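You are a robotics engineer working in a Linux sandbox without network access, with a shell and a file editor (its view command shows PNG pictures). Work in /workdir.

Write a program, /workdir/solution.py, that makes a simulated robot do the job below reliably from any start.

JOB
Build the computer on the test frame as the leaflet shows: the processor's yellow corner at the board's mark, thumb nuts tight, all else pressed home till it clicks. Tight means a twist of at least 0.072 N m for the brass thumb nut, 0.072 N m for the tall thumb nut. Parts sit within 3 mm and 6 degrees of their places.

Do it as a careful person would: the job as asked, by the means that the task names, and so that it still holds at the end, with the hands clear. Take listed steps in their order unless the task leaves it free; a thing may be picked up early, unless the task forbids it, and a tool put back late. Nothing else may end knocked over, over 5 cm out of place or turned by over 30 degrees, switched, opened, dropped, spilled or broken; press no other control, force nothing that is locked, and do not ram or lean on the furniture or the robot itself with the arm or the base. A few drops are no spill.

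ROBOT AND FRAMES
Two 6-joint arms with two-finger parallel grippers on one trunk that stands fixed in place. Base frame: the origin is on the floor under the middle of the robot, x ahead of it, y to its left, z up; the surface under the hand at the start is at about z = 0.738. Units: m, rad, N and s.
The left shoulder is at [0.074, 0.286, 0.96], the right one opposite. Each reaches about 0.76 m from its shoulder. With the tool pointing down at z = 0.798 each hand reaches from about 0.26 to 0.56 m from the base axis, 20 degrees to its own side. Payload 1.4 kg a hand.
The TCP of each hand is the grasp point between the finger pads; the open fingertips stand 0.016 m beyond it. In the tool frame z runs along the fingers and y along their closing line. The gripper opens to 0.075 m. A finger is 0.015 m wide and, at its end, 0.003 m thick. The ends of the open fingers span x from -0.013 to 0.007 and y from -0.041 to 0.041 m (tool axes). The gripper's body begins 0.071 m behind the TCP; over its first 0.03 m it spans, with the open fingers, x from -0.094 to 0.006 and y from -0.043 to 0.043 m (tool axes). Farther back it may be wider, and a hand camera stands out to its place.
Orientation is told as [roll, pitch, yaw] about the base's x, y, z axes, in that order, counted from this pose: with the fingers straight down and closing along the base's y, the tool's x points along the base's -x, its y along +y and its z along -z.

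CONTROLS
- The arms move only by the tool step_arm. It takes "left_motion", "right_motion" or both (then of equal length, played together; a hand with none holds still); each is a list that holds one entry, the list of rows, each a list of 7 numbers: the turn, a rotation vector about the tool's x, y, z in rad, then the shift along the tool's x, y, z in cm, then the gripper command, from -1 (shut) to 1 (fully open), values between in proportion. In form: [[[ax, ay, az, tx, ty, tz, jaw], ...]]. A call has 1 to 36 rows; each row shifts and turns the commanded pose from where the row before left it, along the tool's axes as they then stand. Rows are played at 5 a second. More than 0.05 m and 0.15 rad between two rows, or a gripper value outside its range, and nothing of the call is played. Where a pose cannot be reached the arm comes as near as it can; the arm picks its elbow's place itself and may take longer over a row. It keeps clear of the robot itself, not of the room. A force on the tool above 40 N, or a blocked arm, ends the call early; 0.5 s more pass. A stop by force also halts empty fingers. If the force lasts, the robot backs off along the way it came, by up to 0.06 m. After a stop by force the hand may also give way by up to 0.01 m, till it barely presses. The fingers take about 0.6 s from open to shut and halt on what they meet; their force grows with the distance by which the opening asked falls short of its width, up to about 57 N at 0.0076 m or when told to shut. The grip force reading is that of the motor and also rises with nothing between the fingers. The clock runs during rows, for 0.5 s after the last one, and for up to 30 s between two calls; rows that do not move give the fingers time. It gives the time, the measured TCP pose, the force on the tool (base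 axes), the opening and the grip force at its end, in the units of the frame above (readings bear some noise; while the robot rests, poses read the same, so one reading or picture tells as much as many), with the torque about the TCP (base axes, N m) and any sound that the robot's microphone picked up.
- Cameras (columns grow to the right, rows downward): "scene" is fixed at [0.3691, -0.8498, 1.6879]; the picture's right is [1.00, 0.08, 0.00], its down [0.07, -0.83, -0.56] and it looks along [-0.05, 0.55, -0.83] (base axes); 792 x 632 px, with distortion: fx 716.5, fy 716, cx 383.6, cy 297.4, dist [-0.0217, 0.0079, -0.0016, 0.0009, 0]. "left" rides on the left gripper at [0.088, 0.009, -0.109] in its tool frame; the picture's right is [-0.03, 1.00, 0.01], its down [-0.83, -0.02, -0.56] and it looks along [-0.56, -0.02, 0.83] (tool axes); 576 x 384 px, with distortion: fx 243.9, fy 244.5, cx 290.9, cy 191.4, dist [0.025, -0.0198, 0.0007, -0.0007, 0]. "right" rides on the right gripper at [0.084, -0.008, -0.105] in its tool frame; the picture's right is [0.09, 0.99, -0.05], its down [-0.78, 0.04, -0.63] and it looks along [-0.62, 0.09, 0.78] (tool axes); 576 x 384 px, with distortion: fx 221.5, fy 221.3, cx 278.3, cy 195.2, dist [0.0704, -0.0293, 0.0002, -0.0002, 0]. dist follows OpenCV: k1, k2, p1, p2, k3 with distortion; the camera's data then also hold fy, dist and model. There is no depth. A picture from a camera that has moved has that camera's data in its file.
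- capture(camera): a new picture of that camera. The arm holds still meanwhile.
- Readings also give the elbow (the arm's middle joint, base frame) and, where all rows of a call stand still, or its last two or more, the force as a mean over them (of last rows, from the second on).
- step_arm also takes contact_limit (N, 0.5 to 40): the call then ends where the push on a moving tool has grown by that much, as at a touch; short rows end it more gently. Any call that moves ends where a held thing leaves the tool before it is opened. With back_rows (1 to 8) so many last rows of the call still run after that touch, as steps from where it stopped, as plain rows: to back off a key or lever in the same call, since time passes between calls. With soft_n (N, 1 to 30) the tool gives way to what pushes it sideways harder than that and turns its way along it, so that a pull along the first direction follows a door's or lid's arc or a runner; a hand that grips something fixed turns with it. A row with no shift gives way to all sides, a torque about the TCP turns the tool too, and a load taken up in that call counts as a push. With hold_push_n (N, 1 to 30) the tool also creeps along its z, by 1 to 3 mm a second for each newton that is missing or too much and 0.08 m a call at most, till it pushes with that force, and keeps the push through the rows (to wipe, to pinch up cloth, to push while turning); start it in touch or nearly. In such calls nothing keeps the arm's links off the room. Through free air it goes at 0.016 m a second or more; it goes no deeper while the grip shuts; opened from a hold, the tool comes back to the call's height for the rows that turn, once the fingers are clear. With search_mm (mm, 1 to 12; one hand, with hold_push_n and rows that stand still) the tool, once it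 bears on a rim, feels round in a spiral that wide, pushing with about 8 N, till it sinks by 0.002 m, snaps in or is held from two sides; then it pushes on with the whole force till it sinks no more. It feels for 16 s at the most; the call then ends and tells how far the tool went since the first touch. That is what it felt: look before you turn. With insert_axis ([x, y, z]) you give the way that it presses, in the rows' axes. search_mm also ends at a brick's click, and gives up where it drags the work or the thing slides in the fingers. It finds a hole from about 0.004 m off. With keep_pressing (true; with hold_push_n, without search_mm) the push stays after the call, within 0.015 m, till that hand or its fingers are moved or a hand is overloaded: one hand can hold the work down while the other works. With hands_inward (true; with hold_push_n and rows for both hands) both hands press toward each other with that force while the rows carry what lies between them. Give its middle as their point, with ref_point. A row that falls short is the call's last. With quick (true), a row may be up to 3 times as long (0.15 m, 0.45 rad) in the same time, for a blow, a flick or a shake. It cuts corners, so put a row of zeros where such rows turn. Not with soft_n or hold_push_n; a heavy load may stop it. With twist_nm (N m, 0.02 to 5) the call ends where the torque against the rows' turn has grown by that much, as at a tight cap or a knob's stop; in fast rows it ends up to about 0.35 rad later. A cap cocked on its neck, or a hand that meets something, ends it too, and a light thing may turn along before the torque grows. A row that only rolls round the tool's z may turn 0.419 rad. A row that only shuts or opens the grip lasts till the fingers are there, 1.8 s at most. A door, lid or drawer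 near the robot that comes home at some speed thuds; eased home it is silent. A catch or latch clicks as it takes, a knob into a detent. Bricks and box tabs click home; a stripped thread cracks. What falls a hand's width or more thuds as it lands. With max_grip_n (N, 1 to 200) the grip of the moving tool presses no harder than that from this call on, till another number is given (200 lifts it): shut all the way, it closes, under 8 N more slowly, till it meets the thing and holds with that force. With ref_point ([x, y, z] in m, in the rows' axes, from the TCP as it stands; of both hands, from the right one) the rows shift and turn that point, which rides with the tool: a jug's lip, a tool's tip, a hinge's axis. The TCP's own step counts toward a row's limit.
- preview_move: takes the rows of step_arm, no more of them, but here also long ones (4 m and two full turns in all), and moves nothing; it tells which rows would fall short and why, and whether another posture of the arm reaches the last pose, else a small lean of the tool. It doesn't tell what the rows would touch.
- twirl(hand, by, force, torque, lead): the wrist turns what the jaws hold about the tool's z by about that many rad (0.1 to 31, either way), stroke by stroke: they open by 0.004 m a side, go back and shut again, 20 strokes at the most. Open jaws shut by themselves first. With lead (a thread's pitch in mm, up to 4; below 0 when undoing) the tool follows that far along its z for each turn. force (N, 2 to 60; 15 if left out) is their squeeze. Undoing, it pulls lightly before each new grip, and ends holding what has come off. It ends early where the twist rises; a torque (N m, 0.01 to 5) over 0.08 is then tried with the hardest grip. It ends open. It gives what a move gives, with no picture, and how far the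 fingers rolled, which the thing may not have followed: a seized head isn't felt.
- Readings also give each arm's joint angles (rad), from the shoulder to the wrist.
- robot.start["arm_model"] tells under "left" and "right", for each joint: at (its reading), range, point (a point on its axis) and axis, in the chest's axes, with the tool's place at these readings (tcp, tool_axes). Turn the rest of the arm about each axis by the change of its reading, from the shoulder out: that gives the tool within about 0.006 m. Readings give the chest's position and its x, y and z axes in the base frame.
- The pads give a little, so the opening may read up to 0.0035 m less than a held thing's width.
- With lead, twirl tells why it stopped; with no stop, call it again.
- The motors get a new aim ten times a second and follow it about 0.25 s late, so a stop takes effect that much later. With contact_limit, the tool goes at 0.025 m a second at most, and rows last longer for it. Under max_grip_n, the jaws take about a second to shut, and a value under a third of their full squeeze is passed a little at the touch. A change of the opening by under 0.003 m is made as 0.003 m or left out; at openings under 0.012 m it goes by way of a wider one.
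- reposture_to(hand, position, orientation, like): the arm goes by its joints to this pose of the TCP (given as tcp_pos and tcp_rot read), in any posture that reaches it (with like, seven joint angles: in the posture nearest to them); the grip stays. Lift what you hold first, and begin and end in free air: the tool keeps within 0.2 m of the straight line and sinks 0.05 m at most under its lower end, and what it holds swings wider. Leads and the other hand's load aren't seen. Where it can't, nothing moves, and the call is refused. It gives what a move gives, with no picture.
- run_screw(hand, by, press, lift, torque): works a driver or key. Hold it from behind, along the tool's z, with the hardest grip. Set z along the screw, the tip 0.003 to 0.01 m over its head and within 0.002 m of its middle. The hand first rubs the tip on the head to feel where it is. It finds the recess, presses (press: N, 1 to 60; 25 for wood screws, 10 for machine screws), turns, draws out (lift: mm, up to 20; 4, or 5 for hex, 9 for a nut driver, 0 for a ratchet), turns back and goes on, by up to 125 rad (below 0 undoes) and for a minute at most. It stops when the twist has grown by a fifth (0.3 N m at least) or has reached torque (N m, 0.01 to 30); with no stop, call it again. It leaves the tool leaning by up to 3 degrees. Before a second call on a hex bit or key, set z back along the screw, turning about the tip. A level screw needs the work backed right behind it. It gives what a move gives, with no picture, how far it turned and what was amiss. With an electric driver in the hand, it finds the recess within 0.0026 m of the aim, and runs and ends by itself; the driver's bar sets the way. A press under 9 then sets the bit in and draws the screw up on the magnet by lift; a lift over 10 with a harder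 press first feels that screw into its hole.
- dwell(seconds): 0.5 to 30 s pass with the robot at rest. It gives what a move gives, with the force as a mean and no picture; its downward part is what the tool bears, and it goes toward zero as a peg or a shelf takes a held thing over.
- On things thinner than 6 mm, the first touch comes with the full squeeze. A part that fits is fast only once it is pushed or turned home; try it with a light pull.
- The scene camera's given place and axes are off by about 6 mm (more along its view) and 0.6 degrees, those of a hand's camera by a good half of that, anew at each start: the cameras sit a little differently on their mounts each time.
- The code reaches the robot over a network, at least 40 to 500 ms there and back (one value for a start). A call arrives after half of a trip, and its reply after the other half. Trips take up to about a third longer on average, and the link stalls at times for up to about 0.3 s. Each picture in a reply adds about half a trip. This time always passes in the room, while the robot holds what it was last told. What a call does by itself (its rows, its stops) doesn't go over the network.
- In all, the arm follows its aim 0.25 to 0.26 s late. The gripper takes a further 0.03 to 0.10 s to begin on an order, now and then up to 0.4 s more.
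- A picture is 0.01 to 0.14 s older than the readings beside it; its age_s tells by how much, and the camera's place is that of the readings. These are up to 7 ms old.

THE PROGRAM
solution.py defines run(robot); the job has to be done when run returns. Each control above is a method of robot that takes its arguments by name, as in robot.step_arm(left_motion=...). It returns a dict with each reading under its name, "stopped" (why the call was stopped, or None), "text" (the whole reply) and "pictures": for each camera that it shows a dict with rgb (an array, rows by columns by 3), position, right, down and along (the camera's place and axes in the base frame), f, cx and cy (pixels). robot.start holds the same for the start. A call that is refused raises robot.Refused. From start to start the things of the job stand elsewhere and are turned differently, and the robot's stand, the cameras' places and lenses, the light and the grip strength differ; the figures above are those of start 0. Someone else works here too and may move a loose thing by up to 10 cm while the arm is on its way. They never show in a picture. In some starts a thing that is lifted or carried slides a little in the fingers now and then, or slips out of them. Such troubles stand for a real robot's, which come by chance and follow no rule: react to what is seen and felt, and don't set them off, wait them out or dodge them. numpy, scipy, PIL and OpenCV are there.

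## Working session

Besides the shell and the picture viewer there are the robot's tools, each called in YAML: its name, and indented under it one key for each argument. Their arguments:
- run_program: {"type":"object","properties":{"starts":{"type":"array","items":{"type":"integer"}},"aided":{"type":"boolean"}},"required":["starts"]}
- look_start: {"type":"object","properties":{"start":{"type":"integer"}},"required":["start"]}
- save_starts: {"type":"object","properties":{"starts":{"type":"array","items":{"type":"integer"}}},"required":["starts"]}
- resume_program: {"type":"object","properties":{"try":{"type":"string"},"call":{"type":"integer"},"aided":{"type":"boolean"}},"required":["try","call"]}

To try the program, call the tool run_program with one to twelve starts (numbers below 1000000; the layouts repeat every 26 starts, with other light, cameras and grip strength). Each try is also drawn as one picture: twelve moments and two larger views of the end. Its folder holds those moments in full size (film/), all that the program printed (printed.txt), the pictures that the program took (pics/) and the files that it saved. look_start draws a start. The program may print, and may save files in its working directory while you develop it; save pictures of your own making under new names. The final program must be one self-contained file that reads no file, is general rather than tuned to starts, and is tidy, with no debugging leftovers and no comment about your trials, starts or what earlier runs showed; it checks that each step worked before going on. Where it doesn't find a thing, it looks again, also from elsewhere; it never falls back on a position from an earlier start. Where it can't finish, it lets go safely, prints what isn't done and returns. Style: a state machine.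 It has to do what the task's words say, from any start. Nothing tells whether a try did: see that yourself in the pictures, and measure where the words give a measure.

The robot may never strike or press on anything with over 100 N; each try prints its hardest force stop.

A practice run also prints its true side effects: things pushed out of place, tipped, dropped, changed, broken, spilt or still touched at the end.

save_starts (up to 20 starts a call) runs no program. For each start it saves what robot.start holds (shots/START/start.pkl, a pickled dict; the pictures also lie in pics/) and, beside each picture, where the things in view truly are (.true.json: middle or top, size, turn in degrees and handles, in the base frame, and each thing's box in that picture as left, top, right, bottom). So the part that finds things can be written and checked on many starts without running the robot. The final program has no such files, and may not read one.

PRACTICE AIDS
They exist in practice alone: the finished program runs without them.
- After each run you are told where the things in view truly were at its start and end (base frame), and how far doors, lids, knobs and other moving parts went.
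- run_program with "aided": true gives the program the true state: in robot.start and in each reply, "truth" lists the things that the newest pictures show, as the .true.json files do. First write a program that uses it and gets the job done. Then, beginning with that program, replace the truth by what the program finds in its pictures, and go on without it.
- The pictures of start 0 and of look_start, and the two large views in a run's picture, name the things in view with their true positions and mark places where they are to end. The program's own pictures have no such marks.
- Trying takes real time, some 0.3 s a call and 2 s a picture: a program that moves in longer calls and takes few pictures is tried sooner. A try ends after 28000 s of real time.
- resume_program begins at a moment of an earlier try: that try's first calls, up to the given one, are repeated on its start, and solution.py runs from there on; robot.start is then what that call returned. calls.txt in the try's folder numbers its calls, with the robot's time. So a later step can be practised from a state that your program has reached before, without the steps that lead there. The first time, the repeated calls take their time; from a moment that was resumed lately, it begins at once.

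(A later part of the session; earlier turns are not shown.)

```bash
cd /workdir && cat src/g_arm.py; cat dev/run.py; cat solution.py; cat tools/sub.py
```

```text
# ---------------------------------------------------------------------------------------------
# One arm: where it truly is, and how to move it against its friction
# ---------------------------------------------------------------------------------------------

FULL_OPENING = 0.075
ROW_SHIFT, ROW_TURN, ROWS_PER_CALL = 0.045, 0.135, 36
JOINT_SIGNS = {"left": np.array([-1, 1, 1, 1, 1, 1]), "right": np.array([1, 1, 1, 1, -1, -1])}
JOINT_ZEROS = np.array([0, 0, 1, 1, 1, 0]) * np.pi / 2
BIAS_LIMITS = np.array([4, 16, 18, 20, 15, 8]) * 1e-3
LONGEST_LEAD = 0.45  # rad by which a command may lead a joint before the robot takes it for blocked
POSE_NOISE = (1.3, 0.16)  # of the tool's turn (rad) and place (m), for each radian of noise in the joint angles
GREY_PATCH = np.array([(6, y, z) for y in range(-30, 31, 2) for z in range(-85, -74, 2)]) * MM


class Setback(Exception):
    """A step did not work out and has to be tried again."""


def camera_pose(picture):
    u, _, v = np.linalg.svd(np.c_[picture["right"], picture["down"], picture["along"]])
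    return pose(u @ v, picture["position"])


class Arm:
    """q holds the angles that the motors read. All poses passed in or out are true ones."""

    UNFORESEEN = np.array([1.6, 0.7, 0.8, 1.1, 1.0, 0.8]) * 1e-3

    def __init__(self, robot, hand, belief, trunk):
        self.robot, self.hand, self.trunk = robot, hand, trunk
        self.base = UnknownPose(belief, inverse(trunk.T) @ shift(SHOULDER[hand]), spread((0.3, 0.3, 0.05), 2))
        self.mount = UnknownPose(belief, np.eye(4), spread(0.4, 4.0))
        self.offsets = Unknown(belief, np.zeros(6), [0.015, 0.015, 0.015, 0.035, 0.035, 0.035])
        self.sag = Unknown(belief, np.array([0, 0.8, 0.8, 5, 3, 0]) * 1e-3, np.array([0, 0.4, 0.5, 2, 3, 0]) * 1e-3)
        self.lash = Unknown(belief, np.array([2.8, 1.2, 0.1, 0.3, 0.8, 0.8]) * 1e-3, 0.5e-3)
        self.unforeseen = Unknown(belief, np.zeros(6), self.UNFORESEEN)
        self.side, self.bias, self.effort, self.band_gain = np.zeros(6), np.zeros(6), np.zeros(6), np.ones(6)
        self.q, self.heard, self.jaws, self.squeeze = None, "", FULL_OPENING, 200
        self.weight, self.load_middle = 0.0, np.zeros(3)
        self.take(robot.start)
        self.command, self.stopped = self.read_pose(), False
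        picture = self.capture()
        self.mount.T = inverse(self.command) @ camera_pose(picture)
        view = View(picture, 1, None)
        grey = view.rgb[view.cells(view.project(apply(inverse(self.mount.T), GREY_PATCH)))].mean(0)
        self.tint = (grey / grey.mean()) ** 0.9
        self.wood = View(picture, self.tint, None).wood

    def read_pose(self):
        axes = Rotation.from_euler("xyz", self.reply[self.hand + "_tcp_rot"]).as_matrix()
        return pose(axes, self.reply[self.hand + "_tcp_pos"]) @ DOWN

    def take(self, reply):
        """Note a reply. Its coarse joint angles are refined by its tool pose."""
        self.reply, self.opening = reply, reply[self.hand + "_opening"]
        self.heard += reply["text"]
        q = (np.delete(reply[self.hand + "_joint angles"], 2) - JOINT_ZEROS) * JOINT_SIGNS[self.hand]
        J, miss = jacobian(self.hand, q), to_twist(inverse(tool_pose(self.hand, q)) @ self.read_pose())
        q = q + J.T @ np.linalg.solve(J @ J.T + np.diag(np.repeat(POSE_NOISE, 3) ** 2), miss)
        if self.q is not None:
            moved = q - self.q
            self.side = np.clip(self.side + moved / 0.004, -1, 1)
            self.fade(np.exp(-abs(moved) / np.array([0.02, 0.15, 0.15, 0.15, 0.15, 0.15]) - 0.05))
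        self.q = q

    def fade(self, kept):
        """Keep only these shares of the errors that belong to one posture."""
        self.unforeseen.value *= kept
        self.unforeseen.derive(kept[:, None] * self.unforeseen.J)
        self.unforeseen.loosen(np.diag((1 - kept ** 2) * self.UNFORESEEN ** 2))

    def capture(self):
        return self.robot.capture(camera=self.hand)["pictures"][self.hand]

    def errors(self, q, side):
        """True angles less read ones."""
        load = gravity_torques(self.hand, q) - self.effort
        return self.offsets.value + self.sag.value * load - self.lash.value * side + self.unforeseen.value

    def footing(self):
        return self.trunk.placed() @ self.base.placed() @ shift(-SHOULDER[self.hand])

    def placed(self):
        true = self.q + self.errors(self.q, self.side)
        J = (self.offsets.J + (gravity_torques(self.hand, self.q) - self.effort)[:, None] * self.sag.J
             - self.side[:, None] * self.lash.J + self.unforeseen.J)
        return self.footing() @ Placed(tool_pose(self.hand, true), jacobian(self.hand, true) @ J)

    @property
    def T(self):
        return self.pose_at(self.q + self.errors(self.q, self.side))

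    def camera(self):
        return self.placed() @ self.mount.placed()

    def pose_at(self, angles):
        return self.footing().T @ tool_pose(self.hand, angles)

    def angles(self, T):
        return joints_for(self.hand, inverse(self.footing().T) @ T)[0]

    def room(self, T):
        """The room (rad) that is left to the arm's limits at pose(s) T."""
        q, room = joints_for(self.hand, inverse(self.footing().T) @ T)
        q = q - self.offsets.value
        return np.minimum(room, np.minimum(q - LOWEST, HIGHEST - q).min(-1))

    def nearest(self, T):
        """Pose(s) as close to T as the arm's limits allow."""
        return self.pose_at(np.clip(self.angles(T), LOWEST + self.offsets.value + 0.02, HIGHEST + self.offsets.value - 0.02))

    def unswung(self, T, point):
        """T tipped a little about a point, so that the first joint, which has much play, need not move."""
        def tipped(angle):
            return shift(point) @ from_twist(np.r_[angle * outward, 0, 0, 0]) @ shift(-point) @ T

        outward, swing = unit((point - SHOULDER[self.hand]) * (1, 1, 0)), self.angles(T)[0]
        angle = 0.01 * (self.angles(self.T)[0] - swing) / (self.angles(tipped(0.01))[0] - swing)
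        return tipped(angle) if abs(angle) < 0.025 else T

    def nodded(self, T, heights):
        """T raised by the second joint alone, which leaves the others at rest."""
        reach = norm((T[:3, 3] - SHOULDER[self.hand])[:2])
        return self.pose_at(self.angles(T) - np.outer(heights, np.eye(6)[1]) / reach)

    def band(self, q):
        """How far the command has to lead a joint to keep it sliding."""
        load = abs(gravity_torques(self.hand, q) - self.effort)
        return self.band_gain * (np.array([3.8, 2, 1, 6.5, 7, 6.5]) + np.array([0, 1.1, 1, 1, 1, 0]) * load) * 1e-3

    def efforts(self, T, force=0 * UP, lever=0 * UP):
        """Joint torques with which the tool at T bears its load, and pushes with a force at the end of a lever."""
        moment = np.cross(lever, force) + np.cross(T[:3, :3] @ self.load_middle, self.weight * UP)
        return jacobian(self.hand, self.angles(T)).T @ (np.array([moment, force + self.weight * UP]) @ T[:3, :3]).ravel()

    def strength(self, T, point):
        """How hard the tool at T can push down at a point."""
        lead, q = (self.efforts(T, -UP, point - T[:3, 3]) - self.efforts(T)) / STIFFNESS, self.angles(T) - self.offsets.value
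        room = np.clip(np.where(lead > 0, HIGHEST - q, q - LOWEST) - 0.02, 0, LONGEST_LEAD)
        return (room / np.maximum(abs(lead), 1e-6)).min()

    def lead(self):
        return joints_for(self.hand, self.command)[0] - self.q

    def send(self, commands, quick=False):
        """Play rows that take the commanded pose through these joint angles."""
        aims, last = [], joints_for(self.hand, self.command)[0]
        for q in np.clip(commands, LOWEST + 0.005, HIGHEST - 0.005):
            for count in itertools.count(1):
                poses = tool_pose(self.hand, np.linspace(last, q, count + 1))
                steps = to_twist(inverse(poses[:-1]) @ poses[1:])
                if norm(steps[:, :3]).max() < ROW_TURN * (3 if quick else 1) and norm(steps[:, 3:]).max() < ROW_SHIFT:
                    break
            aims += list(poses[1:])
            last = q
        for first in range(0, len(aims), ROWS_PER_CALL):
            rows = []
            for aim in aims[first:first + ROWS_PER_CALL]:
                step = to_twist(inverse(self.command) @ aim)
                step = np.r_[step[:3].round(3), step[3:].round(4)]
                self.command = self.command @ from_twist(step)
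                rows.append([*step[:3].tolist(), *(step[3:] * 100).tolist(), 2 * self.jaws / FULL_OPENING - 1])
            self.take(self.robot.step_arm(**{self.hand + "_motion": [rows]}, max_grip_n=self.squeeze, quick=quick))
            if self.reply["stopped"] or "out of reach" in self.reply["text"]:
                why = self.reply["stopped"] or "out of reach"
                self.command, self.effort, self.stopped = tool_pose(self.hand, self.q), np.zeros(6), True
                raise Setback(f"the {self.hand} arm was stopped: {why}")

    def resync(self):
        """Make sure of the commanded pose after the robot has moved it by itself."""
        here = tool_pose(self.hand, self.q)
        self.take(self.robot.reposture_to(
            hand=self.hand, position=here[:3, 3].tolist(),
            orientation=Rotation.from_matrix((here @ DOWN)[:3, :3]).as_euler("xyz").tolist(),
            like=np.insert(self.q * JOINT_SIGNS[self.hand] + JOINT_ZEROS, 2, 0).tolist()))
        self.command, self.stopped = here, False

    def course(self, poses, force=0 * UP):
        """Commands that lead the joints through poses; the angles to be read at the end; and how far each joint will
        have gone by then since it last turned back."""
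        self.effort = self.efforts(self.T, force)
        last, side = self.q + self.errors(self.q, self.side), self.side
        strain = np.clip((self.lead() - self.bias - self.effort / STIFFNESS) / self.band(self.q), -1, 1)
        commands, travel = [], np.zeros(6)
        for T, true in zip(poses, self.angles(np.array(poses))):
            step, last, self.effort = true - last, true, self.efforts(T, force)
            travel = np.where(step * travel < 0, 0, travel) + step
            strain, side = (np.clip(state + step / 0.0015, -1, 1) for state in (strain, side))
            q = true - self.errors(true, side)
            strain[0] *= abs(travel[0]) > 0.0005
            commands.append(q + self.bias + self.band(q) * strain + self.effort / STIFFNESS)
        return commands, q, travel

    def follow(self, poses, free=True, quick=False):
        """Go through poses, one a row. In free air, learn from what is left of the way."""
        commands, q, travel = self.course(poses)
        self.send(commands, quick)
        if free:
            miss = np.clip(q - self.q, -0.02, 0.02) * (abs(travel) > 0.003)
            self.bias = np.clip(self.bias + 0.3 * miss, -BIAS_LIMITS, BIAS_LIMITS)
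            lagging = np.clip(miss * np.sign(travel) / self.band(q), -1, 1) * (abs(travel) > 0.01)
            self.band_gain = np.clip(self.band_gain + 0.05 * lagging, 0.5, 1.8)

    def line(self, T, step=0.015, free=True):
        self.follow(straight(self.T, T, step), free)

    def settle(self, T, aside, above, tries=6):
        """Correct until the tool rests at T, within so many millimetres."""
        for _ in range(tries):
            here = self.T
            miss = (here[:3, 3] - T[:3, 3]) / (aside, aside, above)
            if norm(miss) < MM and norm(to_twist(inverse(here) @ T)[:3]) < 0.012:
                return
            self.follow([T])

    def exert(self, T, force, point, before=()):
        """Push with a force at a point, about a pose that is reached through some others."""
        commands, true = self.course(before)[0] if len(before) else [], self.angles(T)
        self.effort = self.efforts(T, force, point - T[:3, 3])
        yielding = np.clip(3 * np.linalg.solve(jacobian(self.hand, true), np.r_[0, 0, 0, unit(force) @ T[:3, :3]]), -1, 1)
        self.send([*commands, true - self.errors(true, self.side) + self.bias + self.band(true) * yielding + self.effort / STIFFNESS])

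    def haul(self, T, force):
        """Go straight to T, pushing with a force all the way."""
        self.send(self.course(straight(self.T, T, 0.005), force)[0])

    def relax(self):
        """Take the strain out of the joints, so that a jolt does not move them."""
        self.effort = np.zeros(6)
        self.send([self.q + self.bias])

    def grip(self, opening, squeeze=200):
        self.jaws, self.squeeze = float(np.clip(opening, 0, FULL_OPENING)), squeeze
        self.weight *= not opening
        self.send([self.q + self.lead()])
"""runs the state machine with logs, overlays and checkpoints"""
import sys; sys.path[:0]=['/workdir/dev','/workdir/tools']
from h import *
import glob
class Proxy:
    def __init__(s,r,n=0): s.r=r; s.n=n; s.start=r.start; s.Refused=r.Refused; s.clock=r.start['clock']; s.truth=[]; s.peak=0
    def __getattr__(s,k):
        def f(**kw):
            s.n+=1; rep=getattr(s.r,k)(**kw); s.clock=rep.get('clock',s.clock)
            if k=='capture': s.truth=rep.get('truth',[])
            else:
                x=[l[:200] for l in rep['text'].split('\n') if l and not l.startswith(('left_','right_','clock','chest','left joints','right joints','stops so far'))]
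                if x: print('   !!',s.n,x)
            return rep
        return f
def trace(*a): print('  ',*[x.round(1) if isinstance(x,np.ndarray) else '%.1f'%x if isinstance(x,float) else x for x in a],flush=True)
core.trace=trace; P=None
real_look,real_track=World.look,World.track
def look(w,arm):
    v=real_look(w,arm); v.n=P.n; return v
def track(w,v,t,*a,**k):
    r=real_track(w,v,t,*a,**k)
    v.log=getattr(v,'log',[])+[f'{t.kind.name[:5]}'+(' -' if r is None else f'{"" if r else " NO"} q{w.last[0].quality*100:.0f} s{w.last[1]:.0f}')]; w.view=v; return r
real_inspect=core.inspect
def logged(w,arm,things):
    v=w.view; print(f'     #{v.n}',arm.hand[0],'; '.join(v.log),flush=True)
    cv2.imwrite(f'o{v.n:03d}.jpg',draw(w,v,[t for t in things if t.found]))
def inspect(w,arm,*things):
    r=real_inspect(w,arm,*things); logged(w,arm,things); return r
core.logged=logged; core.SQ=[45]
World.look,World.track,core.inspect=look,track,inspect
real_take=Arm.take
def take_(a,rep):
    real_take(a,rep)
    if hasattr(a,'command') and P: c=joints_for(a.hand,a.command)[0]; i=lambda v:' '.join('%d'%x for x in (v*1e3).round()); print(P.n,a.hand[0],'q',i(a.q),'| lag',i(c-a.q),'| bias',i(a.bias),'| op %.1f F'%(a.opening*1e3),*rep[a.hand+'_force'],file=open('moves.txt','a'))
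Arm.take=take_
class Pk(pickle.Pickler):
    def persistent_id(s,o):
        if isinstance(o,Kind): return ('k',o.name)
        if isinstance(o,Grasp): return next(('g',k.name,k.grasps.index(o)) for k in KIT if o in k.grasps)
        if isinstance(o,Proxy): return ('r',)
        if isinstance(o,(View,Fit)): return ('n',)
class Un(pickle.Unpickler):
    def persistent_load(s,p):
        if p[0]=='r': return P
        if p[0]=='n': return None
        k=next(k for k in KIT if k.name==p[1]); return k if p[0]=='k' else k.grasps[p[2]]
DEFAULTS=dict(seated=False,hint=None,stopped=False,home=None,wound=0,weight=0.,load_middle=np.zeros(3))
def restore(path): return Un(open(path,'rb')).load()
def drive(robot,hook=None,verbose=True):
    global P
    P=Proxy(robot); t0=time.time()
    if robot.start['clock']>1:
        c=robot.start['clock']; q=robot.start['left_joint angles']+robot.start['right_joint angles']; best=None
        for f in glob.glob('/workdir/runs/*/ck.txt'):
            for l in open(f):
                n,ck,*qq=map(float,l.split()); d=abs(np.array(qq)-q).max()*100+abs(ck-c)*.02
                if best is None or d<best[0]: best=d,f.replace('ck.txt',f'ck{int(n)}.pkl'),int(n)
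        print('resume',best); b,state=restore(best[1]); P.n=best[2]
        for o in b.world.things+b.world.arms+b.seats+[b]:
            for k,v in DEFAULTS.items(): o.__dict__.setdefault(k,v)
    else: b,state=Builder(P),State.SURVEY
    try:
        while state is not State.DONE:
            for a in b.world.arms: a.reply={k:v for k,v in a.reply.items() if k!='pictures'}
            if not os.path.exists(f'ck{P.n}.pkl') and (robot.start['clock']<=1 or P.n>best[2]):
                Pk(open(f'ck{P.n}.pkl','wb')).dump((b,state))
                print(P.n,P.clock,*np.concatenate([np.insert(a.q*JOINT_SIGNS[a.hand]+JOINT_ZEROS,2,0) for a in b.world.arms]).round(4),file=open('ck.txt','a'))
            if hook: state=hook(b,state) or state
            if state is State.DONE: break
            print(f'@{P.n} t{P.clock:.0f} real{time.time()-t0:.0f} {state.name}',b.thing.kind.name if b.thing and state is not State.CHOOSE else '',getattr(b.thing,'note','') if state is State.TAKE else '',flush=True)
            was=state; state=b.step(state)
            if was is State.FIND and b.thing.parent: print('   found',(b.thing.middle*1e3).round(),'up',b.thing.T[2,:3].round(1),'w%.2f c%.0f'%(b.thing.weight,b.thing.certainty))
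            if was is State.SURVEY: print('   scale %.3f'%b.world.size,'missing',[t.kind.name for t in b.world.things if not t.parent])
    except Exception: traceback.print_exc(file=sys.stdout)
    print(f'END @{P.n} t{P.clock:.0f} real{time.time()-t0:.0f}','\n'*2500)
import sys; sys.path[:0]=['/workdir/dev']
from run import *
def hook(b,state):
    if state is State.TIGHTEN: core.SQ[0]={1:57,2:45,3:35,4:28,8:45,9:57}[b.seats.index(b.seat)]
    if b.seat and b.seat.setbacks>=3 and state is not State.RECOVER: return State.DONE
def run(robot): drive(robot,hook)
def sub(f,a,b,n=1):
    f=f if '/' in f else __import__('glob').glob(f'/workdir/src/{f}_*.py')[0]
    s=open(f).read(); assert a in s,(f,a); open(f,'w').write(s.replace(a,b,n))
```

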